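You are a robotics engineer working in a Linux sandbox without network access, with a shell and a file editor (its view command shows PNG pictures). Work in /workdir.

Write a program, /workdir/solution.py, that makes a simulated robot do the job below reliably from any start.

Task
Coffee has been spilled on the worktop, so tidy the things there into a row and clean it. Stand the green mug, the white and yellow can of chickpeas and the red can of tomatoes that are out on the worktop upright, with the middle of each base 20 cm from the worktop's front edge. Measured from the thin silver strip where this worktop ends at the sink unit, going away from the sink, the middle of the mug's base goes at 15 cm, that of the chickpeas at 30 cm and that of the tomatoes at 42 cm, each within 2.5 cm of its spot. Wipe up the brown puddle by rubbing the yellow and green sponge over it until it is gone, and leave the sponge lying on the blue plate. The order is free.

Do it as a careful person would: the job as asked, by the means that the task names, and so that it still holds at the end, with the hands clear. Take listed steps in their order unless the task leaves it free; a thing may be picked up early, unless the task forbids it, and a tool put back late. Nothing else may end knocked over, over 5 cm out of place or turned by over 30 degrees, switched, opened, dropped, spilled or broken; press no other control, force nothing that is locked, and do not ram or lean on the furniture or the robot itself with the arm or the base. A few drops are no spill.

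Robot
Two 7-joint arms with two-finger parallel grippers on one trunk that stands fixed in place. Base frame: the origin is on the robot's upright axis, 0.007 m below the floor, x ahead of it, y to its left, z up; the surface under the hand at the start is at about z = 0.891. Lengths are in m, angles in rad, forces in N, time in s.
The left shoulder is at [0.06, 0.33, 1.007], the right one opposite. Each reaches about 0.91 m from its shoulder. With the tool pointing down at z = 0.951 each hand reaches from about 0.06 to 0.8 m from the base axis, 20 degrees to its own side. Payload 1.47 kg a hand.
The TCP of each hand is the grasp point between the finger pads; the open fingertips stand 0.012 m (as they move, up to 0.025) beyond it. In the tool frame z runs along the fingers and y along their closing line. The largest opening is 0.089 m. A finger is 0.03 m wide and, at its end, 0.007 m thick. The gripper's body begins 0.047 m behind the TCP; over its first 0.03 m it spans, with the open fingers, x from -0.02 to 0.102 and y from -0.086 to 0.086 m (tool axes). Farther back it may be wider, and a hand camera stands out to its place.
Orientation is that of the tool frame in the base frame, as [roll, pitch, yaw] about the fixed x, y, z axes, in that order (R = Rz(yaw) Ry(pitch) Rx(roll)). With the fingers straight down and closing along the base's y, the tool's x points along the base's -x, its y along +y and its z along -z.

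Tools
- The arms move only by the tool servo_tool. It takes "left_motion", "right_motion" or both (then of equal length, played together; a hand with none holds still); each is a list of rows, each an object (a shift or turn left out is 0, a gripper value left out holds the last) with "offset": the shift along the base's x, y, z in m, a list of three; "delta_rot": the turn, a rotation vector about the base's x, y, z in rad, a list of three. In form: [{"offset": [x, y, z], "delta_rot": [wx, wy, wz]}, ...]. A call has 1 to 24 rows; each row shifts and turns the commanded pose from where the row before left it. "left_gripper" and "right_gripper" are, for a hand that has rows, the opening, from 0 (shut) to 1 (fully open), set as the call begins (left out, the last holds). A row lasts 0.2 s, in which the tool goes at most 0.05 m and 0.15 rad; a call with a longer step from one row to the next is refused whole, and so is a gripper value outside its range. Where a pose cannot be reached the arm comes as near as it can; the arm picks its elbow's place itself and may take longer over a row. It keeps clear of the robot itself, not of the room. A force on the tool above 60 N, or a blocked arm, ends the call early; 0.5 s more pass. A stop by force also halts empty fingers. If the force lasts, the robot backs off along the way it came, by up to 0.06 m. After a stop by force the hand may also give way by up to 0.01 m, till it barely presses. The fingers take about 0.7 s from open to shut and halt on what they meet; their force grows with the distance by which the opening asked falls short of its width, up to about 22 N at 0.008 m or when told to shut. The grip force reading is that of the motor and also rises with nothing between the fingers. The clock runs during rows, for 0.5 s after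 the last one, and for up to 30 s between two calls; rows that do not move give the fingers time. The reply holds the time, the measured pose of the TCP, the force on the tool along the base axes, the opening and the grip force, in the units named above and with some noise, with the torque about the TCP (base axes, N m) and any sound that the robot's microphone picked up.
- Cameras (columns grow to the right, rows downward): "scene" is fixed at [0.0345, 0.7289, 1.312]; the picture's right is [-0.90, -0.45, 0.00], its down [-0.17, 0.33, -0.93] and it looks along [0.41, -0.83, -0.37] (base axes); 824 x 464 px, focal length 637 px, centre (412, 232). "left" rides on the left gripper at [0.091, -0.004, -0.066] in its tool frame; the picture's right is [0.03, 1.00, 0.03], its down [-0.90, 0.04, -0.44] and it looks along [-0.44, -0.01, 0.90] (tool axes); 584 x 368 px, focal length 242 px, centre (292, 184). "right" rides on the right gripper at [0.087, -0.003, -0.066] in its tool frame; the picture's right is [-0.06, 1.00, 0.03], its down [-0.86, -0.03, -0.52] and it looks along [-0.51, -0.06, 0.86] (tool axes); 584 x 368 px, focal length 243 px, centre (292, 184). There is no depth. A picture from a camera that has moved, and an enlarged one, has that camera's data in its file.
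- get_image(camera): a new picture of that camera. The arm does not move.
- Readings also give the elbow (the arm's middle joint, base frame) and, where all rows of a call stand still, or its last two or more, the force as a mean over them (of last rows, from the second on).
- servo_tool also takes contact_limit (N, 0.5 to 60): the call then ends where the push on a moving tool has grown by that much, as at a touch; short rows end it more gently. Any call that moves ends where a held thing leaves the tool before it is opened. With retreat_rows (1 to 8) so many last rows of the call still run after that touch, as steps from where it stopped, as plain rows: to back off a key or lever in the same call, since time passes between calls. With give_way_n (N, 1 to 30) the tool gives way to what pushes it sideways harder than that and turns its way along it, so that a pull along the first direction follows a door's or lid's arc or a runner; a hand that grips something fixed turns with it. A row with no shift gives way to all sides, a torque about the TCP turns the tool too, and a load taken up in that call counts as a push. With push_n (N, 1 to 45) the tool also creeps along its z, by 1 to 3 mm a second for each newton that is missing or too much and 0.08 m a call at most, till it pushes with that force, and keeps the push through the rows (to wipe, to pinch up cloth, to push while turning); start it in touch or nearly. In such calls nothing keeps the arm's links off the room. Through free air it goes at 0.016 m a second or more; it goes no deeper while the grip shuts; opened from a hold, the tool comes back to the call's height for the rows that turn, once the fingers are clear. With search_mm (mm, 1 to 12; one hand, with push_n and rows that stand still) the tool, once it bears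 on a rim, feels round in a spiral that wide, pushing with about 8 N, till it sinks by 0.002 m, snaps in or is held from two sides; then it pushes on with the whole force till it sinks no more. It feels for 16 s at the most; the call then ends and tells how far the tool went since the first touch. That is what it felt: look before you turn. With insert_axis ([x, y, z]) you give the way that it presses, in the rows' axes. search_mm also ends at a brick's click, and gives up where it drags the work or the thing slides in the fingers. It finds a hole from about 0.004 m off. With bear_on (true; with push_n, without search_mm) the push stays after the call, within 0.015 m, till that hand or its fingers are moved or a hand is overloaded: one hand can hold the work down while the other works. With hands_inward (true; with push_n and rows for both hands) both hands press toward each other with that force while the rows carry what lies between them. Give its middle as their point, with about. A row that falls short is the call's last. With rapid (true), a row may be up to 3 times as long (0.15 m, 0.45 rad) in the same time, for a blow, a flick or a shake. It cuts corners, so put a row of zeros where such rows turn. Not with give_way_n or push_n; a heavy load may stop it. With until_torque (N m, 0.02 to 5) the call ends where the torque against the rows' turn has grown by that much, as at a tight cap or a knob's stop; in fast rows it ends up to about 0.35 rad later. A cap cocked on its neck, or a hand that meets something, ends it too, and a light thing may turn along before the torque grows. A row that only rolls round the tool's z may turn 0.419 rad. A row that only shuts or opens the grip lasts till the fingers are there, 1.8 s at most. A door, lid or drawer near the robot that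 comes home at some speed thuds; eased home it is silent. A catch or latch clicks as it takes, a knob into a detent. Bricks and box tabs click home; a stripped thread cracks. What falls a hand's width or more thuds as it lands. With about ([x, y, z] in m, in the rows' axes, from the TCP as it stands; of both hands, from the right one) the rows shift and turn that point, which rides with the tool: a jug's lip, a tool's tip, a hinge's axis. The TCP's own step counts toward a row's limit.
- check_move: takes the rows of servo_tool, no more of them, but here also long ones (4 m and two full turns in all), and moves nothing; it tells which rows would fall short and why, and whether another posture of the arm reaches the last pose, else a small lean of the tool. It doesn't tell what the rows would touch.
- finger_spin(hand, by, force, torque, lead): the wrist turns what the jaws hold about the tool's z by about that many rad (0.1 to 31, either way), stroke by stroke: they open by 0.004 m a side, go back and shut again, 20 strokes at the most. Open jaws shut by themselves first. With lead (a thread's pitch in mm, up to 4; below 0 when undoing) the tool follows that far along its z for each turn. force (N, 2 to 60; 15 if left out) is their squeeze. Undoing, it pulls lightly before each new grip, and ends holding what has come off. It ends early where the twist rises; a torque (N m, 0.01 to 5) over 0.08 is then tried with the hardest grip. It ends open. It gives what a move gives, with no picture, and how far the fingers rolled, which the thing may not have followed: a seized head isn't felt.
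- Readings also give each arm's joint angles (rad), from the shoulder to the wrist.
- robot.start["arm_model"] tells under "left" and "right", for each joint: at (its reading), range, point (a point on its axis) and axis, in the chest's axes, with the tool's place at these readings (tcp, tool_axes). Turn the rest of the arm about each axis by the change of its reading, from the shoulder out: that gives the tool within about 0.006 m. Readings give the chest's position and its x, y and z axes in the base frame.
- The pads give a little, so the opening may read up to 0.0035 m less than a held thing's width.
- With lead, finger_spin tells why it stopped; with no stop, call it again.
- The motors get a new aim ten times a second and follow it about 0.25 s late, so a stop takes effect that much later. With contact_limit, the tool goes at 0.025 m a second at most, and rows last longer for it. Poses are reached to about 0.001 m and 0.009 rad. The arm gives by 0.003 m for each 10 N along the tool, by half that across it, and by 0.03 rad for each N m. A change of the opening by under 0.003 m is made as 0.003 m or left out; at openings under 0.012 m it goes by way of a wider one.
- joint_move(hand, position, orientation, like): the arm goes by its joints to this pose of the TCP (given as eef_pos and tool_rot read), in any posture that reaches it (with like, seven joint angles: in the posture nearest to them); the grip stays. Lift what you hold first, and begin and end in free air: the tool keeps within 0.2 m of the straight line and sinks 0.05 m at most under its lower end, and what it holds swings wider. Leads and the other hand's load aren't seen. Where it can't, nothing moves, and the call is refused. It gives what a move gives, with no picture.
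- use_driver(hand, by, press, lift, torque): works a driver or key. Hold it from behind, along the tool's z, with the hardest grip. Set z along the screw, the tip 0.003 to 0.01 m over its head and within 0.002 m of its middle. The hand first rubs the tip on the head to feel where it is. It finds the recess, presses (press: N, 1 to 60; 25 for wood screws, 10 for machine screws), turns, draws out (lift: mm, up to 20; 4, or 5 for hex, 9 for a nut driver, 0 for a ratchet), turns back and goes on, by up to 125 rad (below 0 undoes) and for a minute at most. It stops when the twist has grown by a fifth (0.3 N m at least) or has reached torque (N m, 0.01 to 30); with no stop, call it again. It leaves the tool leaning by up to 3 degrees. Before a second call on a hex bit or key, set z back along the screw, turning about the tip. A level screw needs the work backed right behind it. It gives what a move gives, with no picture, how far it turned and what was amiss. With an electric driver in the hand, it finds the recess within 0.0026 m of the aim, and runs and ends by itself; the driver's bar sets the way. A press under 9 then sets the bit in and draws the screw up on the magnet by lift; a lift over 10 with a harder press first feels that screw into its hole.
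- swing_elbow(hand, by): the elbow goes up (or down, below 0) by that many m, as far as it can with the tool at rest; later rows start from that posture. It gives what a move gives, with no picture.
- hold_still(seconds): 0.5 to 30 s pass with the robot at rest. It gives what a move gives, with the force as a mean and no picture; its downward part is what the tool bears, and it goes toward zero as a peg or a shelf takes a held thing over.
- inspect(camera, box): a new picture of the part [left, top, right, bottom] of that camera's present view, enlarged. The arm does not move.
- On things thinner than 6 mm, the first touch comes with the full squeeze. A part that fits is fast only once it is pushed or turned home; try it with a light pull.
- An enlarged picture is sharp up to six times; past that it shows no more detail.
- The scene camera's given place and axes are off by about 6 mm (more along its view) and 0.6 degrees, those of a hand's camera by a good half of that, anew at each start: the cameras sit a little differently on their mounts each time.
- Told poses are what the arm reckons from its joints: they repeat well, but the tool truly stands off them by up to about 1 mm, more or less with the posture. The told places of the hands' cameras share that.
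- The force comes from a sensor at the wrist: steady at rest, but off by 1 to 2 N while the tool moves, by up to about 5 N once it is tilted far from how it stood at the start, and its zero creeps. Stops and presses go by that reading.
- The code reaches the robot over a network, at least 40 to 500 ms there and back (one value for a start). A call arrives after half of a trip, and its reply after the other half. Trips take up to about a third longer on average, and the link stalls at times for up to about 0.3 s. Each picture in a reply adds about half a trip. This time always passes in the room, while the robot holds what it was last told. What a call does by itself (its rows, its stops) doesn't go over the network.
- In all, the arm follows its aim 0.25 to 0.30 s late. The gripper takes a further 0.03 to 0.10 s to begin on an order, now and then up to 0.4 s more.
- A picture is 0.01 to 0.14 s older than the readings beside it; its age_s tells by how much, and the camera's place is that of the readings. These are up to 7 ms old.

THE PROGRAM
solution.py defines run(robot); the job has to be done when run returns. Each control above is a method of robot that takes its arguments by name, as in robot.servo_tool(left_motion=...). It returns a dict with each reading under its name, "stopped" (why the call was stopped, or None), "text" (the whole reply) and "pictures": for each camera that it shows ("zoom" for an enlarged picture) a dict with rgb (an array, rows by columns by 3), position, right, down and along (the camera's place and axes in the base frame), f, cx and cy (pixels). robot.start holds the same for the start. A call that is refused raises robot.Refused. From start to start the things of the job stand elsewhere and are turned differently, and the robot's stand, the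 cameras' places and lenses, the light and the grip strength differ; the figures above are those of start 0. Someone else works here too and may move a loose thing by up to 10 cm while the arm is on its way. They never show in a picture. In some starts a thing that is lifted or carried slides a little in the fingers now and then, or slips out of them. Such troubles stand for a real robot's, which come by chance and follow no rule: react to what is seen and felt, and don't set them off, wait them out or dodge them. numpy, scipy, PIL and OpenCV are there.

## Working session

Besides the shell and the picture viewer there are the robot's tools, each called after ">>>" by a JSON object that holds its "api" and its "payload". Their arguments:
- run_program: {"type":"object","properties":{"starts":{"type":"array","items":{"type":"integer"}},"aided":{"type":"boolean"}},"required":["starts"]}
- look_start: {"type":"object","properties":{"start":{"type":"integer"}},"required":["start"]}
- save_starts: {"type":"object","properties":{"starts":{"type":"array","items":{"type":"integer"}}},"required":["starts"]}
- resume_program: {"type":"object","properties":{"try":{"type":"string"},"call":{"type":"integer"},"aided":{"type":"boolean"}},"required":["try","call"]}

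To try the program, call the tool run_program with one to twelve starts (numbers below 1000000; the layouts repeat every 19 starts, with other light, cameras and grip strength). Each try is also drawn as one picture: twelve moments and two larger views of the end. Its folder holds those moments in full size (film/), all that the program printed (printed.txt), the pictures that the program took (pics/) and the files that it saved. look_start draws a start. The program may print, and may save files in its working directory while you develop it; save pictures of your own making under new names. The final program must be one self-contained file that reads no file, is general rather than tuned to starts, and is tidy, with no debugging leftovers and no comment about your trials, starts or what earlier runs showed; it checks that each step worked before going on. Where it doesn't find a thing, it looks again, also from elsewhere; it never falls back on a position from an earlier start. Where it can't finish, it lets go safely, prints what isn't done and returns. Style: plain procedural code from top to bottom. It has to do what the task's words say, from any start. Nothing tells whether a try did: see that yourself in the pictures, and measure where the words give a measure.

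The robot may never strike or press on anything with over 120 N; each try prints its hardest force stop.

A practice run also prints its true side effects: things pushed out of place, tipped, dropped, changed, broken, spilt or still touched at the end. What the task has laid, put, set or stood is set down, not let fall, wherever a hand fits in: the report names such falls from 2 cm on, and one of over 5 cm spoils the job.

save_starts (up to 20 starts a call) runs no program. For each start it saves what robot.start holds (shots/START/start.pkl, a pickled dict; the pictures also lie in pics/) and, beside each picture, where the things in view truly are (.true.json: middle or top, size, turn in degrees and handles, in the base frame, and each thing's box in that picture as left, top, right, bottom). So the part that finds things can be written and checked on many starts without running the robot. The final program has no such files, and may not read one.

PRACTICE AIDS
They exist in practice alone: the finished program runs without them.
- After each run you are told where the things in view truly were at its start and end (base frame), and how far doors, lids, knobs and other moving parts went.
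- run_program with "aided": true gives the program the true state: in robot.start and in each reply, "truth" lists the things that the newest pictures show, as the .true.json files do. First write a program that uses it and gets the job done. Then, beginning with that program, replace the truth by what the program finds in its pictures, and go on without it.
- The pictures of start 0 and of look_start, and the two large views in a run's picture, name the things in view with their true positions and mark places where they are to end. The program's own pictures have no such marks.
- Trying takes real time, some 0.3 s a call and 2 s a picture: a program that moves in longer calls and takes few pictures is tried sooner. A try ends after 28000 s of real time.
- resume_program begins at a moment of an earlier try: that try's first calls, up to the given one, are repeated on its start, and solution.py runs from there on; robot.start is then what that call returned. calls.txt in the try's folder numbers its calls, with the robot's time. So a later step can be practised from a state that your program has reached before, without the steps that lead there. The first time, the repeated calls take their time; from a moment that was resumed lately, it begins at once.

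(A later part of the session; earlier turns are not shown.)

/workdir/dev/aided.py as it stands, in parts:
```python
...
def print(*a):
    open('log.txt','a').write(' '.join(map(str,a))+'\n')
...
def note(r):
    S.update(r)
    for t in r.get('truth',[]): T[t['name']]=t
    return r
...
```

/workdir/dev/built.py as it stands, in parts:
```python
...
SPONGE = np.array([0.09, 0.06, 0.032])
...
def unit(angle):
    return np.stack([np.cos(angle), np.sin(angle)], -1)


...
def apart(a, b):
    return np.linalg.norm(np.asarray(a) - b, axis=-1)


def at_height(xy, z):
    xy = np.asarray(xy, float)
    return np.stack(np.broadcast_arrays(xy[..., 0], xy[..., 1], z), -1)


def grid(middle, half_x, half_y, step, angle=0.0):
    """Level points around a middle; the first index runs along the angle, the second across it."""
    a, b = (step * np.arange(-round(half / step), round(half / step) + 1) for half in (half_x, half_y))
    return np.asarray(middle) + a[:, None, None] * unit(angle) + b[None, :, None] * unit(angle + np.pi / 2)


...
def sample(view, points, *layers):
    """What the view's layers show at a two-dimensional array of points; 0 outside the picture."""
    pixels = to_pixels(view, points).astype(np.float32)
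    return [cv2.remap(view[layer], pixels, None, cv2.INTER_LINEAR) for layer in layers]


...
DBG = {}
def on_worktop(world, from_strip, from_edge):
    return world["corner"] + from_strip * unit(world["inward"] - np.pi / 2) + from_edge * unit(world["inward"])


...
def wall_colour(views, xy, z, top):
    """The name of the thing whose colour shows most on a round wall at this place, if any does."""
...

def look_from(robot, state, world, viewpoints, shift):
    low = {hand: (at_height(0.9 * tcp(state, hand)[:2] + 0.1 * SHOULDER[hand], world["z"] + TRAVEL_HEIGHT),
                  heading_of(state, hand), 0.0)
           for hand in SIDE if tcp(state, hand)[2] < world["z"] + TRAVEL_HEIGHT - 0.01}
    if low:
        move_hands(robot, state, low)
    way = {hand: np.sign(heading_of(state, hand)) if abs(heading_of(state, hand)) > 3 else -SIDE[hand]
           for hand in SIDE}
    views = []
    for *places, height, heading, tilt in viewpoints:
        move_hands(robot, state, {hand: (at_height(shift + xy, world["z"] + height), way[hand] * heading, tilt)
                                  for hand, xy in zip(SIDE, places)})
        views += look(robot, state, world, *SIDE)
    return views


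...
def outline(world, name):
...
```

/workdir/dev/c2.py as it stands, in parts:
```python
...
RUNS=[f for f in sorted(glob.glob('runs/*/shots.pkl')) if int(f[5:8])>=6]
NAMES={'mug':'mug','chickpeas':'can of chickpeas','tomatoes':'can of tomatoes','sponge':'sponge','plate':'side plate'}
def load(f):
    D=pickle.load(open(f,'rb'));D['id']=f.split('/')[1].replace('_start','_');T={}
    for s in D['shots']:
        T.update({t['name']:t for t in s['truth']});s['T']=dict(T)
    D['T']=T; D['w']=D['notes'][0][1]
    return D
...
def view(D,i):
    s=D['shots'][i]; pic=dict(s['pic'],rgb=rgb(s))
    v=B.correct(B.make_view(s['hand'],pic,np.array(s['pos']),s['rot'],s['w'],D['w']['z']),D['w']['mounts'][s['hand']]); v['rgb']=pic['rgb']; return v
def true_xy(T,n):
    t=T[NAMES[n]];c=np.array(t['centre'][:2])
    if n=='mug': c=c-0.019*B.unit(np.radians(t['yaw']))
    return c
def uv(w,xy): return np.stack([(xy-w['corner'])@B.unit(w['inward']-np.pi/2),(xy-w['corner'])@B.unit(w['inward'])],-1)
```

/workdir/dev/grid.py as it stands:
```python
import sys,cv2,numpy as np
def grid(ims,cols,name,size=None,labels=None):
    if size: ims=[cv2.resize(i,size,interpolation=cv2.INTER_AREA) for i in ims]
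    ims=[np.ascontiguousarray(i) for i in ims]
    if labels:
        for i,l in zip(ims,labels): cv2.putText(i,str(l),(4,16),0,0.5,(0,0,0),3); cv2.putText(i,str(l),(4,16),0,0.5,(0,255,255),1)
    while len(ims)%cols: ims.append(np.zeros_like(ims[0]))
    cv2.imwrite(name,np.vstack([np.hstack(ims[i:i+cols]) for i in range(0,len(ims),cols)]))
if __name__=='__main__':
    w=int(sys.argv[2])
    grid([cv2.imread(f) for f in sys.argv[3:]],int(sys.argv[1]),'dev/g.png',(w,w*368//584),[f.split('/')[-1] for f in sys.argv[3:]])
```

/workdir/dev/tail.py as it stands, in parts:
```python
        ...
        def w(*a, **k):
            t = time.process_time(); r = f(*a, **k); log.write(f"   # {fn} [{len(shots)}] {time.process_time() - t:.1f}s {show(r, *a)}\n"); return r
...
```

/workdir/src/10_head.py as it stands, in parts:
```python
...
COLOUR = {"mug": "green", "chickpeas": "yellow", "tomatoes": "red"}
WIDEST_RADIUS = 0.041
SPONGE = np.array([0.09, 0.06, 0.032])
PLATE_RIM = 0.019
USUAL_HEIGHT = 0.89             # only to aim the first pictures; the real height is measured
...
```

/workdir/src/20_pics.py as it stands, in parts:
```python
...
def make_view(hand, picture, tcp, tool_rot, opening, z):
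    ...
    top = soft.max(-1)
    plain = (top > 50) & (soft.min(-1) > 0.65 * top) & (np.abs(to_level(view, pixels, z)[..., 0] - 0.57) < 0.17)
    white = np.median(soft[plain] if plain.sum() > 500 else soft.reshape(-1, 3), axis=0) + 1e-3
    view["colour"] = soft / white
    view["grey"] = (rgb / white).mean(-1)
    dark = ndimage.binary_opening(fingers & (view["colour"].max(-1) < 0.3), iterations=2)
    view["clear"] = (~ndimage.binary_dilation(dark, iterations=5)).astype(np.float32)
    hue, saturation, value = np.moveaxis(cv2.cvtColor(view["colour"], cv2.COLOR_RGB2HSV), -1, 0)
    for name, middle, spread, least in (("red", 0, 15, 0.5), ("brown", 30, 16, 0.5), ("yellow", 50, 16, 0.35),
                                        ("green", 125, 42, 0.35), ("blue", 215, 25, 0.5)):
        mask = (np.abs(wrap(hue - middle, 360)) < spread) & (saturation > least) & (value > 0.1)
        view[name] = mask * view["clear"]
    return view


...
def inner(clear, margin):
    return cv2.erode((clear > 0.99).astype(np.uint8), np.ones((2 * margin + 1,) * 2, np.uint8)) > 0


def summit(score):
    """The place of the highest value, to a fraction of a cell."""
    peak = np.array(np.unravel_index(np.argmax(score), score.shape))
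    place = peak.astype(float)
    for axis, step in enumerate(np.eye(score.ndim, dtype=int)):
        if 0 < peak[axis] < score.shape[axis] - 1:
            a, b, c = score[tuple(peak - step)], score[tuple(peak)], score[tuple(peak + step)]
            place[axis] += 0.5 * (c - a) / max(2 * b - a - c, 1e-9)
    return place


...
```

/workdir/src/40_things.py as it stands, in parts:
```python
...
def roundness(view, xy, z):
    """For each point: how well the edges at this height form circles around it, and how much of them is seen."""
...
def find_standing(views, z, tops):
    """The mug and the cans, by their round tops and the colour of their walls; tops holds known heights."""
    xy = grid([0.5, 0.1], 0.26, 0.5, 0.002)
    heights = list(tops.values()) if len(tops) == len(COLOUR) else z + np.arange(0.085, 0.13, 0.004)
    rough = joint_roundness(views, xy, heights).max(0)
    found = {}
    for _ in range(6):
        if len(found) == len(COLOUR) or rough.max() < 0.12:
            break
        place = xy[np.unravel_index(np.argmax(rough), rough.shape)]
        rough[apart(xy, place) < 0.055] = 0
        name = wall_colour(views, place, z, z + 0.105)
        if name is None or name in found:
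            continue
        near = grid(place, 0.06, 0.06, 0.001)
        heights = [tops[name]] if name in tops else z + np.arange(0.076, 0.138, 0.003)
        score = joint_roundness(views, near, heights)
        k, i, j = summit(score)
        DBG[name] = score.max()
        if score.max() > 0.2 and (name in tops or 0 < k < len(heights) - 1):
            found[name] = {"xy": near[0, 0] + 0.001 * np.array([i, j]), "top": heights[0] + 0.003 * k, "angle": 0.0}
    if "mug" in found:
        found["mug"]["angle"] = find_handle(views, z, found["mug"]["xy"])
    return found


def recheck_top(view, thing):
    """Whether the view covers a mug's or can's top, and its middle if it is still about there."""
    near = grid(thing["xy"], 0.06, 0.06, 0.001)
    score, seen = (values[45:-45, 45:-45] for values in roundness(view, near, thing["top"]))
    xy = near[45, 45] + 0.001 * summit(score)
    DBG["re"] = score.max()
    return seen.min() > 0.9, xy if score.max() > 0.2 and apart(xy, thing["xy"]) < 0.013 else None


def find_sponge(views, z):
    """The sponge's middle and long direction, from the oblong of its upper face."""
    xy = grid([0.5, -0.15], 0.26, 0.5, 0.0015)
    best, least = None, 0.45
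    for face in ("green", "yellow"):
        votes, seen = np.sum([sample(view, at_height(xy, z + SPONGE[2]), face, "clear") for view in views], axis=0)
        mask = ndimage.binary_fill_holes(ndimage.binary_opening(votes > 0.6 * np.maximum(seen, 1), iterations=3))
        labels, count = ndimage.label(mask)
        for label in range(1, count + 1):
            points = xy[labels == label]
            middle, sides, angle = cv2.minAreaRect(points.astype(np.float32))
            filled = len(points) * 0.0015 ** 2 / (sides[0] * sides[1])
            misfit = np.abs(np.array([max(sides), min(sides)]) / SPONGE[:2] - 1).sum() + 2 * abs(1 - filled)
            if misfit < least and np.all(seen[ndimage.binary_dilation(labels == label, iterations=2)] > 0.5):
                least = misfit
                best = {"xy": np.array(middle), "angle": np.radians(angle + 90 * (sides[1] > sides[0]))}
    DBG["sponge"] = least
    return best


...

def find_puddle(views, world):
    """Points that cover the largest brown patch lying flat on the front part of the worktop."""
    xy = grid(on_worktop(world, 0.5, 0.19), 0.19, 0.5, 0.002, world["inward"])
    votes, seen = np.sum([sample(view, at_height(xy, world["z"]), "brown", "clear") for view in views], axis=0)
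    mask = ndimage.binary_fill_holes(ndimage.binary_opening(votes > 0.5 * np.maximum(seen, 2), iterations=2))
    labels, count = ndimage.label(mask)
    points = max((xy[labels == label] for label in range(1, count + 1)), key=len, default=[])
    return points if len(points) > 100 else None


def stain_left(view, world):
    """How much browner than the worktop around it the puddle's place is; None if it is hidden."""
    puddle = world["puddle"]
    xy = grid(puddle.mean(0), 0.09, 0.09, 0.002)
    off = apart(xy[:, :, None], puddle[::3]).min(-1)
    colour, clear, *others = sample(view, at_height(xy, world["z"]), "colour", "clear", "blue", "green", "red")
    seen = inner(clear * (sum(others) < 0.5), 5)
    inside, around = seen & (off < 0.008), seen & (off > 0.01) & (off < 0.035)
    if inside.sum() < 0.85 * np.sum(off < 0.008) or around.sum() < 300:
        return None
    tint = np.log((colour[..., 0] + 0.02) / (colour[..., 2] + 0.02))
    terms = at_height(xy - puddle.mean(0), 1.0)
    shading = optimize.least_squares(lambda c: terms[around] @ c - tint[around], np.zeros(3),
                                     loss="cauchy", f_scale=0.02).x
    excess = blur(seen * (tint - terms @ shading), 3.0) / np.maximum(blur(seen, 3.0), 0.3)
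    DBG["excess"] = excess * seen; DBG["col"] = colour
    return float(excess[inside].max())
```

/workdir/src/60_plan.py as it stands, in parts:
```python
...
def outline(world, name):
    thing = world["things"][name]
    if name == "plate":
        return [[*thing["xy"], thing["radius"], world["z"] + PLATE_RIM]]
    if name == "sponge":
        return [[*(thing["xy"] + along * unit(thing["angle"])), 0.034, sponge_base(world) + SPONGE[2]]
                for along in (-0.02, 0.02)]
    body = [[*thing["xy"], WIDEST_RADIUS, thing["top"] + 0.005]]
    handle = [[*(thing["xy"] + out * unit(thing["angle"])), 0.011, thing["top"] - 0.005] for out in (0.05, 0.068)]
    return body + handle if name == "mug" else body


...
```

View /workdir/dev/g.png

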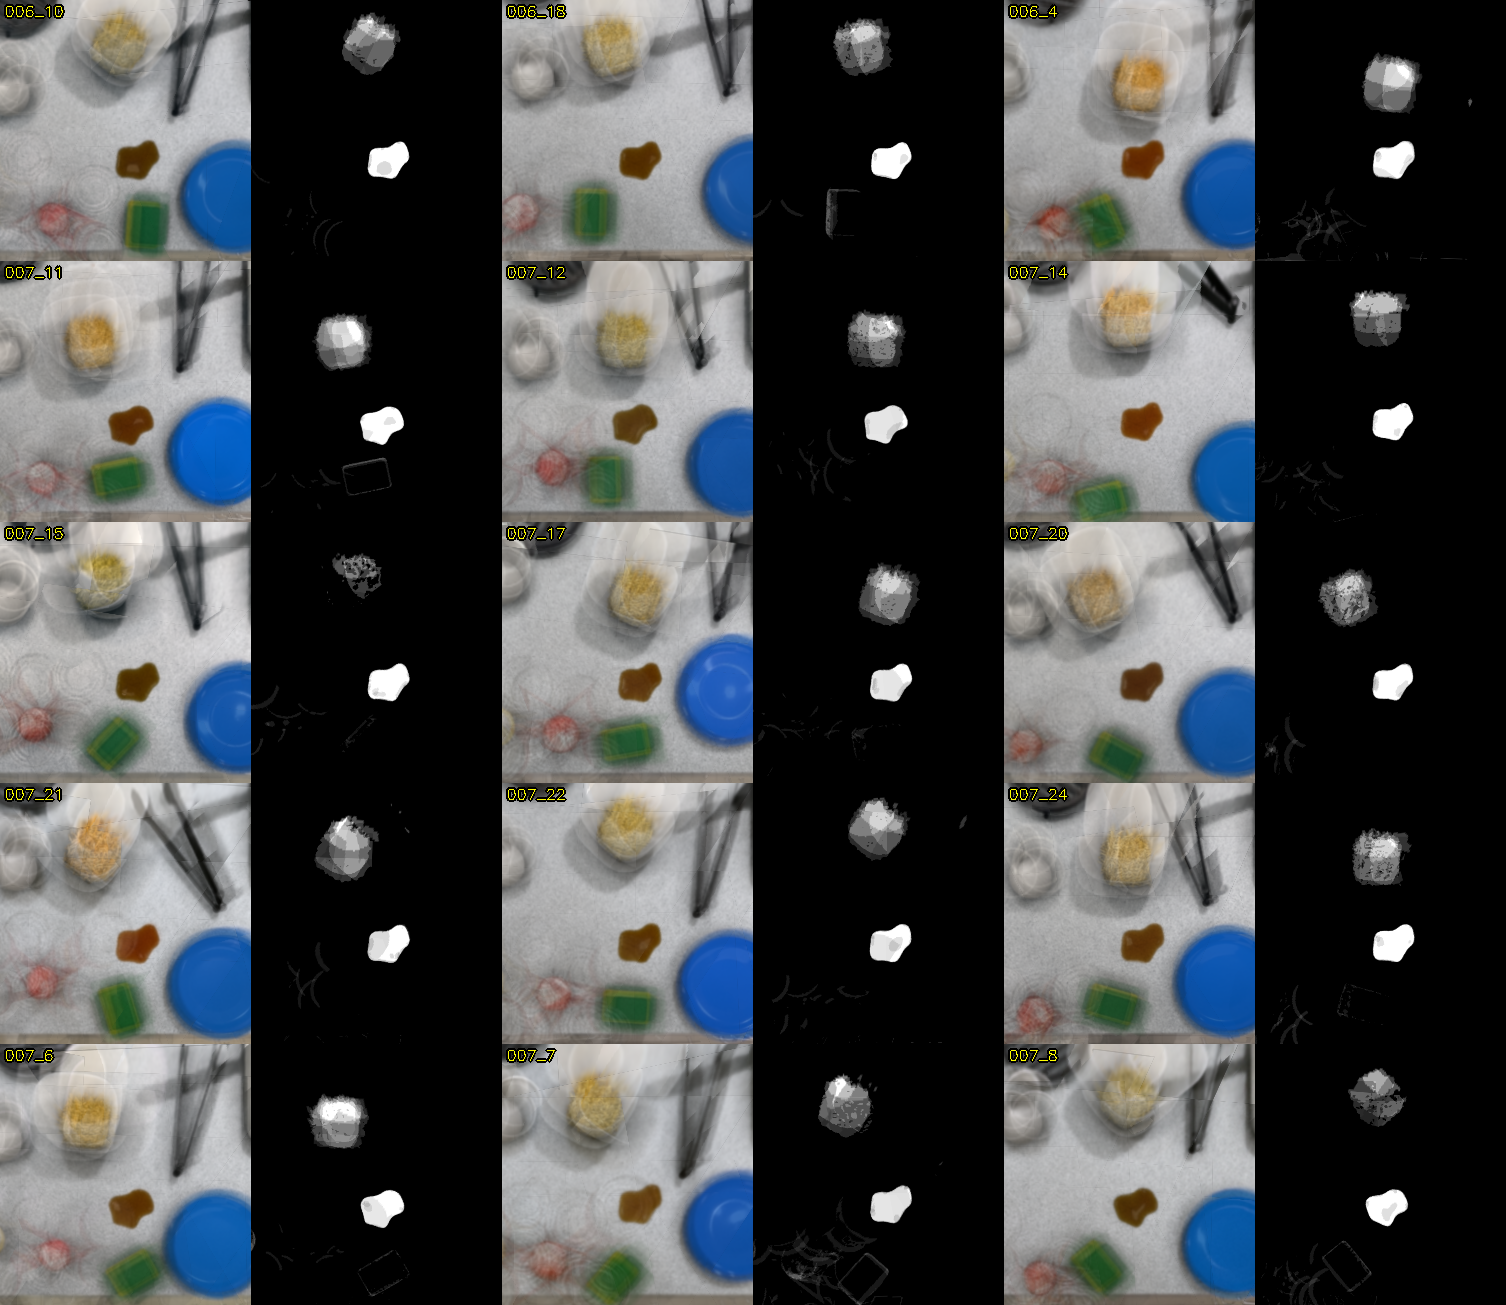

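```bash
cd /workdir && cat > dev/t_p2.py <<'EOF'
from c2 import *
from scipy import ndimage
for f in RUNS:
    D=load(f);w=D['w']
    for rng in (range(12),range(D['notes'][1][0]-6,D['notes'][1][0]),range(D['notes'][-1][0]-6,D['notes'][-1][0])):
        views=[view(D,i) for i in rng]
        xy = B.grid(B.on_worktop(w, 0.5, 0.25), 0.25, 0.5, 0.002, w["inward"])
        S=[B.sample(v,B.at_height(xy,w['z']),'brown','clear','grey') for v in views]
        votes=sum(s[0] for s in S);seen=sum(s[1] for s in S);grey=sum(s[2]*s[0] for s in S)
        share=votes/np.maximum(seen,2)
        mask = ndimage.binary_fill_holes(ndimage.binary_opening(share>0.5, iterations=2))
        L,n=ndimage.label(mask);out=[]
        for l in range(1,n+1):
            m=L==l
            if m.sum()<50: continue
            ins=m&~ndimage.binary_erosion(m,iterations=3);o=ndimage.binary_dilation(m,iterations=3)&~m
            out.append(f"v{uv(w,xy[m].mean(0))[1]:.2f} n{m.sum()} crisp {share[ins].mean()-share[o].mean():.2f} grey {grey[m].sum()/votes[m].sum():.2f}")
        print(D['id'],len(views),' | '.join(out))
EOF
python3 dev/t_p2.py; grep 'note_things.*False' runs/007_*/log.txt | cut -c1-250
```

```text
006_10 12 v0.18 n1102 crisp 0.87 grey 0.26 | v0.44 n638 crisp 0.23 grey 0.68
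006_10 6 v0.18 n1107 crisp 0.88 grey 0.26
006_10 6 
006_18 12 v0.18 n1065 crisp 0.88 grey 0.29 | v0.43 n548 crisp 0.22 grey 0.72
006_18 6 v0.18 n1059 crisp 0.89 grey 0.29 | v0.40 n964 crisp 0.60 grey 0.75
006_18 6 v0.40 n953 crisp 0.59 grey 0.76
006_4 12 v0.18 n1139 crisp 0.80 grey 0.31 | v0.35 n1111 crisp 0.24 grey 0.72
006_4 6 v0.18 n1153 crisp 0.88 grey 0.31 | v0.32 n704 crisp 0.53 grey 0.78
006_4 6 v0.32 n774 crisp 0.53 grey 0.78
007_11 12 v0.17 n1146 crisp 0.87 grey 0.29 | v0.35 n1331 crisp 0.20 grey 0.70
007_11 6 v0.17 n1147 crisp 0.88 grey 0.28 | v0.33 n1347 crisp 0.47 grey 0.69
007_11 6 v0.17 n950 crisp 0.68 grey 0.29 | v0.43 n144 crisp 0.41 grey 0.68
007_12 12 v0.18 n1121 crisp 0.78 grey 0.27 | v0.37 n764 crisp 0.23 grey 0.65
007_12 6 v0.18 n1142 crisp 0.90 grey 0.27 | v0.33 n884 crisp 0.45 grey 0.67
007_12 6 v0.33 n933 crisp 0.47 grey 0.68
007_14 12 v0.18 n1074 crisp 0.87 grey 0.34 | v0.41 n692 crisp 0.28 grey 0.80
007_14 6 v0.18 n1073 crisp 0.88 grey 0.34 | v0.35 n53 crisp 0.30 grey 0.82 | v0.38 n195 crisp 0.38 grey 0.80
007_14 6 v0.34 n64 crisp 0.46 grey 0.77 | v0.38 n191 crisp 0.37 grey 0.81
007_15 12 v0.18 n1116 crisp 0.84 grey 0.27
007_15 6 v0.18 n1127 crisp 0.87 grey 0.27
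007_15 6 
007_17 12 v0.18 n1128 crisp 0.80 grey 0.29 | v0.37 n716 crisp 0.19 grey 0.65
007_17 6 v0.18 n1140 crisp 0.88 grey 0.28 | v0.35 n1058 crisp 0.47 grey 0.69
007_17 6 v0.35 n1132 crisp 0.49 grey 0.70
007_20 12 v0.18 n1061 crisp 0.83 grey 0.28 | v0.37 n470 crisp 0.20 grey 0.65
007_20 6 v0.18 n1076 crisp 0.91 grey 0.29 | v0.35 n905 crisp 0.43 grey 0.66
007_20 6 v0.31 n196 crisp 0.41 grey 0.64 | v0.36 n709 crisp 0.44 grey 0.66
007_21 12 v0.18 n1144 crisp 0.78 grey 0.33 | v0.34 n266 crisp 0.17 grey 0.75 | v0.39 n750 crisp 0.27 grey 0.77
007_21 6 v0.18 n1144 crisp 0.91 grey 0.33 | v0.34 n778 crisp 0.44 grey 0.78
007_21 6 v0.34 n831 crisp 0.44 grey 0.79
007_22 12 v0.18 n1137 crisp 0.84 grey 0.30 | v0.43 n776 crisp 0.23 grey 0.70
007_22 6 v0.18 n1151 crisp 0.88 grey 0.30 | v0.40 n275 crisp 0.42 grey 0.70
007_22 6 v0.40 n432 crisp 0.51 grey 0.71
007_24 12 v0.18 n1125 crisp 0.88 grey 0.32 | v0.37 n563 crisp 0.25 grey 0.72
007_24 6 v0.18 n1129 crisp 0.92 grey 0.32 | v0.31 n65 crisp 0.55 grey 0.74 | v0.35 n137 crisp 0.38 grey 0.73
007_24 6 v0.35 n103 crisp 0.38 grey 0.74
007_6 12 v0.17 n1129 crisp 0.84 grey 0.30 | v0.31 n137 crisp 0.09 grey 0.74 | v0.36 n1000 crisp 0.23 grey 0.72
007_6 6 v0.17 n1129 crisp 0.88 grey 0.30 | v0.34 n1493 crisp 0.52 grey 0.73
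007_6 6 v0.34 n1502 crisp 0.52 grey 0.73
007_7 12 v0.18 n1109 crisp 0.74 grey 0.31 | v0.41 n431 crisp 0.30 grey 0.73
007_7 6 v0.18 n1135 crisp 0.88 grey 0.33
007_7 6 v0.16 n79 crisp 0.51 grey 0.61
007_8 12 v0.18 n1040 crisp 0.87 grey 0.28 | v0.43 n220 crisp 0.21 grey 0.61
007_8 6 v0.18 n1041 crisp 0.77 grey 0.29
007_8 6 
runs/007_start12/log.txt:   # note_things [20] 0.8s False mug [0.5926 0.2464] 0.38 tomatoes [ 0.4877 -0.011 ] 0.51 chickpeas [0.4725 0.1566] 0.40 plate [ 0.502 -0.372] 0.75 stains None
runs/007_start12/log.txt:   # note_things [40] 0.7s False mug [0.5928 0.2472] 0.38 tomatoes [ 0.4877 -0.0109] 0.51 chickpeas [0.6013 0.0993] 0.43 plate [ 0.502 -0.372] 0.75 stains None
runs/007_start14/log.txt:   # note_things [20] 0.7s False tomatoes [ 0.4612 -0.0178] 0.56 mug [0.5893 0.2309] 0.37 chickpeas [0.4826 0.0898] 0.49 plate [ 0.472 -0.398] 0.77 stains None
runs/007_start14/log.txt:   # note_things [40] 0.6s False tomatoes [ 0.4608 -0.0177] 0.56 mug [0.5891 0.2304] 0.38 chickpeas [0.5928 0.0796] 0.49 plate [ 0.472 -0.398] 0.77 stains None
```

```bash
cd /workdir && cat > dev/t_end.py <<'EOF'
from c2 import *
ims=[];lab=[]
for f in ([d+'/shots.pkl' for d in sys.argv[1:]] or RUNS):
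    D=load(f);w=D['w'];v=view(D,len(D['shots'])-3)
    xy=B.grid(B.on_worktop(w,0.62,0.17),0.11,0.2,0.0012,w['inward'])
    col,=B.sample(v,B.at_height(xy,w['z']),'colour')
    g=col.mean(-1,keepdims=True);col=g+3*(col-g)
    ims.append(np.clip(col[::-1,::-1,::-1]*170,0,255).astype(np.uint8));lab.append(D['id'])
sheet(ims,4,'dev/g.png',labels=lab)
EOF
python3 dev/t_end.py
```

```text
(no output)
```

View /workdir/dev/g.png

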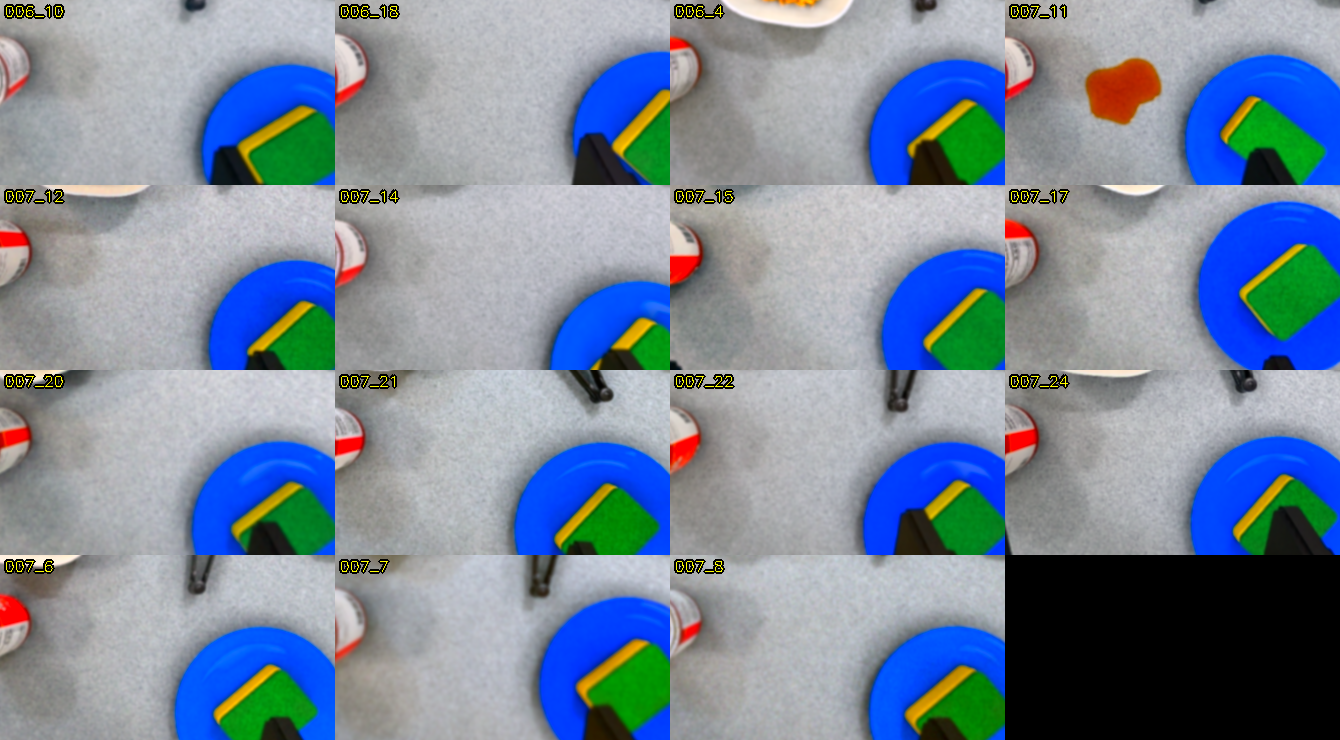

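```bash
cd /workdir && grep -c 'pick_up.*TOUCH' runs/00[67]_*/log.txt | tr '\n' ' '; cat > dev/t_c.py <<'EOF'
from c2 import *
from scipy.spatial.transform import Rotation
rows=[]
for f in RUNS:
    D=load(f);w=D['w']
    if not D['T']: continue
    for i,n,xy in D['close']:
        if n=='sponge': continue
        s=D['shots'][i];R=Rotation.from_euler('xyz',s['rot']).as_matrix()[:2,:2]
        t=true_xy(s['T'],n);note=[x for x in D['notes'] if x[0]<=i][-1][1]['things'][n]
        rows.append((n,s['pos'][2]-w['z']>0.155,1000*(xy-t)@R,1000*(note['xy']-t)@R,1000*(note['top']-s['T'][NAMES[n]]['foot_top_z'][1])))
np.set_printoptions(precision=1)
for n in B.COLOUR:
    for hi in (True,False):
        r=[x for x in rows if x[0]==n and x[1]==hi];e=np.array([x[2] for x in r]);m=np.array([x[3] for x in r])
        print('\n',n,'high' if hi else 'low',len(r),'mean',e.mean(0),'sd',e.std(0),'max',np.abs(e).max(0),'| multi',m.mean(0),m.std(0),np.abs(m).max(0),end='')
EOF
python3 dev/t_c.py; echo; grep -h -B3 -A2 'TOUCH' runs/007_start11/log.txt | sed -n 8,14p | cut -c1-160; for s in 8 17 24; do echo $s; grep -n -E 'look_closely|note_things' runs/007_start$s/log.txt | cut -c1-200 | head -8; done
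```

```text
runs/006_start10/log.txt:0 runs/006_start18/log.txt:0 runs/006_start4/log.txt:0 runs/007_start11/log.txt:0 runs/007_start12/log.txt:0 runs/007_start14/log.txt:0 runs/007_start15/log.txt:0 runs/007_start17/log.txt:0 runs/007_start20/log.txt:0 runs/007_start21/log.txt:0 runs/007_start22/log.txt:0 runs/007_start24/log.txt:0 runs/007_start6/log.txt:0 runs/007_start7/log.txt:0 runs/007_start8/log.txt:0 
 mug high 16 mean [-1.8  0.3] sd [1.3 0.7] max [4.5 1.7] | multi [-0.2  0.2] [0.9 1.1] [2.5 2.4]
 mug low 15 mean [-3.9  0.2] sd [1.8 0.5] max [6.7 1.1] | multi [-0.1  0.2] [0.9 1.1] [2.5 2.4]
 chickpeas high 16 mean [-2.  -0.2] sd [2.  1.1] max [6.  1.8] | multi [-0.1 -0.8] [1.2 1.5] [2.5 4.4]
 chickpeas low 16 mean [-3.4 -0.1] sd [1.4 1.2] max [5.7 2.8] | multi [-0.1 -0.8] [1.2 1.5] [2.5 4.4]
 tomatoes high 17 mean [-1.5  0.3] sd [1.1 1.1] max [3.7 2.4] | multi [0.1 1. ] [0.6 0.9] [1.4 3. ]
 tomatoes low 18 mean [-2.2  0.4] sd [1.5 0.9] max [4.8 1.8] | multi [0.1 1.1] [0.6 0.9] [1.4 3. ]
95.5 pick_up l [0.376, 0.093, 0.9555] 1.39 F[0.5, 0.1, 0.0] w 0.0887 0.0 
96.8 pick_up/set_grip l [0.376, 0.093, 0.9558] 1.39 F[-0.4, 0.8, 0.5] w 0.0732 28.0 
98.2 carry/move_vertically l [0.3754, 0.0933, 0.9743] 1.39 F[0.0, 0.0, -4.9] w 0.0732 27.5 
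102.1 carry/move l [0.4465, 0.0808, 0.975] 1.39 F[1.5, -0.3, -0.9] w 0.0744 0.6 stopped in row 9 (left hand): TOUCH
103.2 let_go/set_grip l [0.4464, 0.0808, 0.9744] 1.39 F[0.6, 0.2, 0.3] w 0.0883 0.0 
105.0 let_go/move_vertically l [0.4463, 0.0811, 1.041] 1.39 F[0.0, 0.3, -0.3] w 0.0883 0.1 
--
8
2:   # note_things [12] 5.4s True mug [0.4621 0.2462] 0.37 tomatoes [ 0.4159 -0.0385] 0.48 chickpeas [0.4576 0.114 ] 0.50 sponge [ 0.4358 -0.1513] 0.05 plate [ 0.468 -0.42 ] 0.77 stains None
7:   # look_closely [13] 0.1s tomatoes [ 0.4147 -0.0383] change [-0.0012  0.0002] score 0.63
9:   # look_closely [14] 0.1s tomatoes [ 0.4128 -0.0363] change [-0.0019  0.002 ] score 0.63
21:   # note_things [20] 1.0s True mug [0.4616 0.2477] 0.36 chickpeas [0.4574 0.1141] 0.50 tomatoes [ 0.5866 -0.096 ] 0.46 sponge [ 0.4365 -0.1513] 0.08 plate [ 0.47 -0.42] 0.77 stains None
27:   # note_things [27] 0.9s True mug [0.513 0.223] 0.38 chickpeas [0.4575 0.114 ] 0.50 tomatoes [ 0.5866 -0.0959] 0.46 sponge [ 0.4368 -0.1513] 0.08 plate [ 0.47 -0.42] 0.77 stains None
31:   # look_closely [28] 0.1s mug [0.5128 0.221 ] change [-0.0002 -0.002 ] score 0.31
33:   # look_closely [29] 0.1s mug [0.5119 0.2184] change [-0.0008 -0.0026] score 0.32
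44:   # note_things [35] 0.7s True mug [0.5924 0.1793] 0.40 chickpeas [0.4574 0.1139] 0.49 tomatoes [ 0.5863 -0.0959] 0.46 sponge [ 0.4367 -0.1513] 0.09 plate [ 0.47 -0.42] 0.77 stains None
17
2:   # note_things [12] 4.5s True tomatoes [0.4639 0.0223] 0.57 chickpeas [0.4756 0.1547] 0.56 mug [0.4651 0.3067] 0.36 sponge [ 0.4516 -0.1068] 0.11 plate [ 0.554 -0.304] 0.76 stains None
7:   # look_closely [13] 0.1s mug [0.4654 0.3061] change [ 0.0003 -0.0007] score 0.32
12:   # note_things [20] 0.7s True tomatoes [0.4629 0.0222] 0.57 chickpeas [0.4749 0.1542] 0.53 mug [0.4606 0.3718] 0.37 sponge [ 0.453  -0.1072] 0.22 plate [ 0.554 -0.306] 0.77 stains None
17:   # look_closely [21] 0.1s mug [0.4617 0.3697] change [ 0.001  -0.0021] score 0.31
19:   # look_closely [22] 0.1s mug [0.4616 0.3671] change [-0.0001 -0.0025] score 0.33
30:   # note_things [28] 0.8s True tomatoes [0.4629 0.022 ] 0.57 chickpeas [0.475  0.1545] 0.53 mug [0.5807 0.2944] 0.38 sponge [ 0.453  -0.1072] 0.23 plate [ 0.554 -0.306] 0.77 stains None
34:   # look_closely [29] 0.1s chickpeas [0.475  0.1556] change [-0.      0.0011] score 0.63
36:   # look_closely [30] 0.1s chickpeas [0.4747 0.1562] change [-0.0003  0.0006] score 0.57
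24
2:   # note_things [12] 5.2s True tomatoes [0.3863 0.0758] 0.59 mug [0.3884 0.3877] 0.36 chickpeas [0.4182 0.2237] 0.49 sponge [ 0.4099 -0.0762] 0.13 plate [ 0.454 -0.302] 0.78 stains None
9:   # note_things [19] 0.7s True tomatoes [0.3863 0.076 ] 0.61 mug [0.4705 0.3753] 0.39 chickpeas [0.4173 0.2233] 0.48 sponge [ 0.4102 -0.0757] 0.14 plate [ 0.454 -0.302] 0.77 stains None
14:   # look_closely [20] 0.1s mug [0.4693 0.3773] change [-0.0012  0.002 ] score 0.32
16:   # look_closely [21] 0.1s mug [0.4692 0.3771] change [-0.     -0.0002] score 0.33
27:   # note_things [27] 0.6s True tomatoes [0.3866 0.0762] 0.61 mug [0.5529 0.2855] 0.39 chickpeas [0.4179 0.2237] 0.47 sponge [ 0.4107 -0.0757] 0.14 plate [ 0.454 -0.302] 0.78 stains None
31:   # look_closely [28] 0.1s chickpeas [0.4198 0.219 ] change [ 0.0018 -0.0047] score 0.48
33:   # look_closely [29] 0.1s chickpeas [0.418  0.2196] change [-0.0018  0.0006] score 0.52
45:   # note_things [35] 0.8s True tomatoes [0.3867 0.0761] 0.61 mug [0.5528 0.2853] 0.39 chickpeas [0.5551 0.1411] 0.47 sponge [ 0.4108 -0.0758] 0.14 plate [ 0.454 -0.302] 0.78 stains None
```

```bash
cd /workdir && cat > dev/t_h.py <<'EOF'
from c2 import *
def hsv(c):
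    h=cv2.cvtColor(np.float32(c).reshape(-1,1,3),cv2.COLOR_RGB2HSV)[:,0];h[:,0]=(h[:,0]+60)%360-60;return h
for f in ([d+'/shots.pkl' for d in sys.argv[1:]] or RUNS):
    D=load(f);w=D['w'];V=[view(D,i) for i in range(12)];th=w['things'];out=[]
    for n,P in (('pud',B.at_height(B.grid(B.on_worktop(w,0.568,0.178),0.015,0.015,0.003),w['z'])),('spo',B.at_height(B.grid(th['sponge']['xy'],0.015,0.015,0.003),w['z']+0.032)),('pla',B.at_height(B.grid(th['plate']['xy'],0.05,0.05,0.005),w['z']+0.005))):
        m=[]
        for v in V:
            c,cl=B.sample(v,P,'colour','clear')
            if cl.mean()>0.95: m.append(np.median(hsv(c),0))
        m=np.median(m,0);out.append(f"{n} {m[0]:.0f} {m[1]:.2f} {m[2]:.2f}")
    for n,(lo,hi) in (('mug',(60,190)),('chickpeas',(20,90)),('tomatoes',(-40,30))):
        a=np.linspace(0,6.28,60);P=B.at_height(th[n]['xy']+0.037*B.unit(a),np.linspace(w['z']+0.005,th[n]['top']-0.005,40)[:,None]);H=[]
        for v in V:
            c,cl=B.sample(v,P,'colour','clear');t=v['eye']-P;ok=(np.sum(t[...,:2]*B.unit(a),-1)/B.apart(t,0)>0.3)&(cl>0.9)
            if ok.any(): H.append(hsv(c[ok]))
        H=np.vstack(H);k=(H[:,1]>0.3)&(H[:,0]>lo)&(H[:,0]<hi);m=np.median(H[k],0)
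        B.wall_colour(V,th[n]['xy'],w['z'],w['z']+0.105)
        out.append(f"{n[:3]} {m[0]:.0f} {m[1]:.2f} {np.round(B.DBG['share'],3)}")
    print(D['id'],' | '.join(out))
EOF
python3 dev/t_h.py
```

```text
006_10 pud 34 0.99 0.43 | spo 145 0.78 0.47 | pla 210 0.94 0.95 | mug 133 0.87 [0.837 0.003 0.   ] | chi 48 0.60 [0.    0.155 0.   ] | tom 1 0.75 [0.    0.    0.397]
006_18 pud 34 0.99 0.48 | spo 134 0.65 0.50 | pla 213 0.86 0.94 | mug 119 0.70 [0.813 0.028 0.   ] | chi 44 0.61 [0.    0.099 0.012] | tom 2 0.72 [0.    0.    0.219]
006_4 pud 25 1.00 0.59 | spo 134 0.78 0.49 | pla 212 0.94 0.94 | mug 124 0.81 [0.826 0.04  0.   ] | chi 47 0.61 [0.    0.166 0.   ] | tom 11 0.80 [0.007 0.004 0.301]
007_11 pud 28 0.96 0.54 | spo 134 0.70 0.49 | pla 211 0.98 1.14 | mug 129 0.80 [0.826 0.024 0.   ] | chi 45 0.59 [0.    0.247 0.001] | tom 4 0.71 [0.   0.   0.22]
007_12 pud 33 0.98 0.47 | spo 139 0.68 0.54 | pla 213 0.89 0.95 | mug 123 0.71 [0.817 0.014 0.   ] | chi 45 0.51 [0.    0.209 0.   ] | tom 2 0.71 [0.    0.    0.422]
007_14 pud 26 0.96 0.62 | spo 134 0.70 0.52 | pla 210 0.94 0.99 | mug 123 0.66 [0.857 0.024 0.   ] | chi 48 0.65 [0.    0.181 0.006] | tom 8 0.73 [0.    0.    0.261]
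007_15 pud 36 0.99 0.45 | spo 141 0.68 0.53 | pla 213 0.92 0.99 | mug 136 0.90 [0.861 0.003 0.   ] | chi 45 0.53 [0.    0.232 0.   ] | tom 8 0.82 [0.    0.    0.425]
007_17 pud 31 0.98 0.51 | spo 141 0.69 0.52 | pla 216 0.85 1.10 | mug 119 0.71 [0.767 0.035 0.   ] | chi 46 0.46 [0.    0.123 0.001] | tom 6 0.78 [0.    0.    0.303]
007_20 pud 26 0.80 0.44 | spo 142 0.66 0.43 | pla 212 0.90 0.93 | mug 132 0.74 [0.822 0.007 0.   ] | chi 46 0.50 [0.    0.118 0.008] | tom 10 0.79 [0.    0.    0.289]
007_21 pud 22 0.97 0.63 | spo 131 0.71 0.50 | pla 211 0.92 1.00 | mug 121 0.80 [0.82  0.038 0.   ] | chi 44 0.57 [0.   0.18 0.  ] | tom 4 0.70 [0.    0.    0.368]
007_22 pud 33 0.99 0.52 | spo 139 0.67 0.47 | pla 216 0.89 1.07 | mug 124 0.61 [0.826 0.027 0.   ] | chi 47 0.52 [0.    0.185 0.   ] | tom 8 0.75 [0.    0.    0.266]
007_24 pud 30 0.90 0.54 | spo 135 0.65 0.48 | pla 212 0.95 1.01 | mug 125 0.72 [0.794 0.006 0.   ] | chi 45 0.60 [0.    0.272 0.   ] | tom 6 0.78 [0.    0.    0.391]
007_6 pud 31 0.98 0.54 | spo 130 0.66 0.48 | pla 209 0.95 1.02 | mug 127 0.67 [0.777 0.033 0.   ] | chi 44 0.50 [0.    0.135 0.   ] | tom 2 0.69 [0.    0.    0.268]
007_7 pud 32 0.98 0.55 | spo 118 0.73 0.47 | pla 214 0.92 0.98 | mug 116 0.83 [0.868 0.034 0.   ] | chi 47 0.48 [0.    0.147 0.017] | tom 13 0.84 [0.    0.    0.286]
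007_8 pud 34 0.93 0.46 | spo 124 0.67 0.47 | pla 209 0.95 0.99 | mug 120 0.66 [0.724 0.033 0.   ] | chi 47 0.57 [0.    0.223 0.   ] | tom 10 0.75 [0.    0.    0.346]
```

```bash
cd /workdir && python3 - <<'EOF'
import re
def sub(f,a,b):
    s=open(f).read(); assert s.count(a)==1,(f,a,s.count(a)); open(f,'w').write(s.replace(a,b))
sub('src/20_pics.py','(("red", 0, 15, 0.5), ("brown", 30, 16, 0.5), ("yellow", 50, 16, 0.35),','(("red", 4, 21, 0.5), ("brown", 30, 22, 0.5), ("yellow", 49, 17, 0.33),')
s=open('src/40_things.py').read()
a=s.index('def find_puddle'); b=s.index('def stain_left')
s=s[:a]+'''def find_puddle(views, world):
    """Points that cover the puddle: a dark brown patch that lies flat, so that all views agree on its outline."""
    xy = grid(on_worktop(world, 0.5, 0.19), 0.19, 0.5, 0.002, world["inward"])
    brown, clear, grey = np.stack([sample(view, at_height(xy, world["z"]), "brown", "clear", "grey")
                                   for view in views], axis=1)
    share = brown.sum(0) / np.maximum(clear.sum(0), 2)
    best, most = None, 0.15
    for patch in patches(share > 0.5, 2):
        crisp = share[border(~patch, 3)].mean() - share[border(patch, 3)].mean()
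        likeness = crisp - np.average(grey[:, patch], weights=brown[:, patch])
        if patch.sum() > 100 and likeness > most:
            best, most = xy[patch], likeness
    DBG["puddle"] = most
    return best


'''+s[b:]
open('src/40_things.py','w').write(s)
sub('src/20_pics.py','''def summit(score):''','''def patches(mask, thinnest):
    """The mask's connected parts, without specks and holes."""
    labels, count = ndimage.label(ndimage.binary_fill_holes(ndimage.binary_opening(mask, iterations=thinnest)))
    return [labels == label for label in range(1, count + 1)]


def border(patch, width):
    return ndimage.binary_dilation(patch, iterations=width) & ~patch


def summit(score):''')
sub('src/40_things.py','''    colour, clear, *others = sample(view, at_height(xy, world["z"]), "colour", "clear", "blue", "green", "red")
    seen = inner(clear * (sum(others) < 0.5), 5)''','''    colour, clear, blue, green = sample(view, at_height(xy, world["z"]), "colour", "clear", "blue", "green")
    seen = inner(clear * (blue + green < 0.5), 5)''')
EOF
cat > dev/t_s.py <<'EOF'
from c2 import *
from scipy import ndimage
from multiprocessing import Pool
def one(f):
    D=load(f);w=D['w'];sets=[];prev=0;out=[]
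    for k,ww,_ in D['notes']:
        idx=[i for i in range(prev,k) if 'look_from' in D['shots'][i]['tag']];prev=k;sets.append(idx)
    sets+=[[i] for i,n,_ in D['close'] if n=='sponge']
    for idx in sets:
        views=[view(D,i) for i in idx];t=true_xy(D['shots'][idx[-1]]['T'],'sponge')
        xy = B.grid([0.5, -0.15], 0.26, 0.5, 0.0015)
        g,y,seen=np.sum([B.sample(v,B.at_height(xy,w['z']+0.032),'green','yellow','clear') for v in views],0)
        got=False
        for nm,face,side in (('g',g,y),('y',y,g)):
            for p in B.patches(face>0.6*np.maximum(seen,1),3):
                pts=xy[p];m,sides,a=cv2.minAreaRect(pts.astype(np.float32))
                mis=np.abs(np.array([max(sides),min(sides)])/B.SPONGE[:2]-1).sum()+2*abs(1-len(pts)*0.0015**2/(sides[0]*sides[1]))
                ring=B.border(p,8);true=B.apart(m,t)<0.02 and nm=='g';got|=true
                if mis<0.9 or true: out.append((true,len(idx),nm,mis,side[ring].sum()/seen[ring].sum(),np.all(seen[B.border(p,2)]>0.5),D['id'],B.apart(m,t)))
        if not got: print('none',D['id'],idx)
    return out
R=sum(Pool(8).map(one,RUNS),[])
for n in (1,6,12):
    r=[x for x in R if x[0] and x[1]==n];print(n,len(r),'misfit',np.percentile([x[3] for x in r],[50,90,100]),'side',np.percentile([x[4] for x in r],[0,10,50]),'err',max(x[7] for x in r))
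print([x for x in R if x[0] and (x[3]>0.3 or not x[5])])
for x in sorted([x for x in R if not x[0]],key=lambda x:x[3])[:14]: print(x[1],x[2],f"{x[3]:.2f} {x[4]:.3f}",x[5],x[6],f"{x[7]:.2f}")
print(max(x[4] for x in R if not x[0]))
EOF
python3 dev/t_s.py
```

```text
1 30 misfit [0.1408 0.2026 0.2846] side [0.0557 0.0655 0.0925] err 0.00320509027666589
6 66 misfit [0.1436 0.2344 0.5734] side [0.1038 0.1478 0.2173] err 0.003748759456835327
12 19 misfit [0.1174 0.1437 0.1685] side [0.1117 0.1193 0.1719] err 0.00234529265822532
[(True, 6, 'g', 0.48744373434880295, 0.10701928, True, '007_12', 0.0010100524078212596), (True, 6, 'g', 0.4936170866862595, 0.10381936, True, '007_12', 0.0007741745095681822), (True, 6, 'g', 0.5733859503793086, 0.1503945, True, '007_14', 0.003279093505617433), (True, 6, 'g', 0.5421175292044718, 0.15343326, True, '007_14', 0.003424550624715397)]
12 y 0.38 0.000 True 007_24 0.28
12 y 0.48 0.000 True 007_12 0.27
12 y 0.52 0.000 True 006_4 0.27
12 y 0.52 0.000 True 007_17 0.28
6 y 0.53 0.000 False 007_24 0.27
6 y 0.54 0.000 False 007_24 0.30
12 y 0.55 0.000 True 007_6 0.30
6 y 0.56 0.000 False 007_24 0.27
6 y 0.56 0.000 False 007_24 0.27
12 y 0.58 0.000 True 006_18 0.32
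6 y 0.58 0.000 True 006_18 0.31
6 y 0.59 0.000 True 006_18 0.31
6 y 0.59 0.000 True 006_18 0.31
12 y 0.59 0.000 True 007_12 0.27
0.09237189
```

```bash
cd /workdir && cat > dev/ed.py <<'EOF'
def sub(f,a,b):
    s=open(f).read(); assert s.count(a)==1,(f,a,s.count(a)); open(f,'w').write(s.replace(a,b))
def func(f,name,text):
    s=open(f).read(); a=s.index('def '+name+'('); b=s.index('\n\n\n',a) if '\n\n\n' in s[a:] else len(s)
    open(f,'w').write(s[:a]+text.strip('\n')+s[b:])
EOF
PYTHONPATH=dev python3 - <<'EOF'
from ed import *
func('src/40_things.py','find_sponge','''
def find_sponge(views, z):
    """The sponge's middle and long direction, from the oblong of one colour with the other beside it."""
    xy = grid([0.5, -0.15], 0.26, 0.5, 0.0015)
    green, yellow, seen = np.sum([sample(view, at_height(xy, z + SPONGE[2]), "green", "yellow", "clear")
                                  for view in views], axis=0)
    best, least = None, 0.5
    for face, side in ((green, yellow), (yellow, green)):
        for patch in patches(face > 0.6 * np.maximum(seen, 1), 3):
            middle, sides, angle = cv2.minAreaRect(xy[patch].astype(np.float32))
            filled = patch.sum() * 0.0015 ** 2 / (sides[0] * sides[1])
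            misfit = np.abs(np.array([max(sides), min(sides)]) / SPONGE[:2] - 1).sum() + 2 * abs(1 - filled)
            around = border(patch, 8)
            if misfit < least and seen[border(patch, 2)].min() > 0.5 and side[around].sum() > 0.02 * seen[around].sum():
                least = misfit
                best = {"xy": np.array(middle), "angle": np.radians(angle + 90 * (sides[1] > sides[0]))}
    DBG["sponge"] = least
    return best
''')
sub('src/40_things.py','if score.max() > 0.2 and (name in tops','if score.max() > (0.2 if name == "mug" else 0.27) and (name in tops')
sub('src/40_things.py','roundness(view, near, thing["top"]))','roundness(view, near, thing["top"] + RIM))')
sub('src/60_plan.py','thing["top"] + 0.005]]','thing["top"] + RIM]]')
sub('src/10_head.py','WIDEST_RADIUS = 0.041\n','WIDEST_RADIUS = 0.041\nRIM = 0.004                     # of a can or the mug, over the level at which its top looks roundest\n')
EOF
cat > dev/t_c2.py <<'EOF'
from c2 import *
from scipy.spatial.transform import Rotation
rows=[]
for f in RUNS:
    D=load(f);w=D['w']
    if not D['T']: continue
    for i,n,xy in D['close']:
        if n=='sponge': continue
        s=D['shots'][i];R=Rotation.from_euler('xyz',s['rot']).as_matrix()[:2,:2]
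        t=true_xy(s['T'],n);note=[x for x in D['notes'] if x[0]<=i][-1][1]['things'][n]
        xy=B.recheck_top(view(D,i),note)[1]
        rows.append((n,s['pos'][2]-w['z']>0.155,1000*(xy-t)@R,B.DBG['re']))
np.set_printoptions(precision=1)
for n in B.COLOUR:
    for hi in (True,False):
        r=[x for x in rows if x[0]==n and x[1]==hi];e=np.array([x[2] for x in r])
        print(n,'high' if hi else 'low',len(r),'mean',e.mean(0),'sd',e.std(0),'max',np.abs(e).max(0),min(x[3] for x in r))
EOF
python3 dev/t_c2.py; ls shots/3 shots/3/pics
```

```text
mug high 16 mean [2.  0.6] sd [1.4 0.8] max [5.2 2.3] 0.2952885446668977
mug low 15 mean [1.5 0.2] sd [1.7 1.2] max [4.8 2.6] 0.2929525589046774
chickpeas high 16 mean [ 1.8 -0.7] sd [2.4 1.5] max [5.1 3.9] 0.3725776376491981
chickpeas low 16 mean [1.4 0.3] sd [1.6 1.5] max [4.3 3.4] 0.40150533772226427
tomatoes high 17 mean [1.3 0.3] sd [1.6 0.9] max [4.6 2. ] 0.4476941176119319
tomatoes low 18 mean [2.2 0.3] sd [1.4 1. ] max [4.4 2. ] 0.46540810124566356
shots/3:
pics
start.pkl

shots/3/pics:
000_left.json
000_left.png
000_left.true.json
000_right.json
000_right.png
000_right.true.json
000_scene.json
000_scene.png
000_scene.true.json
```

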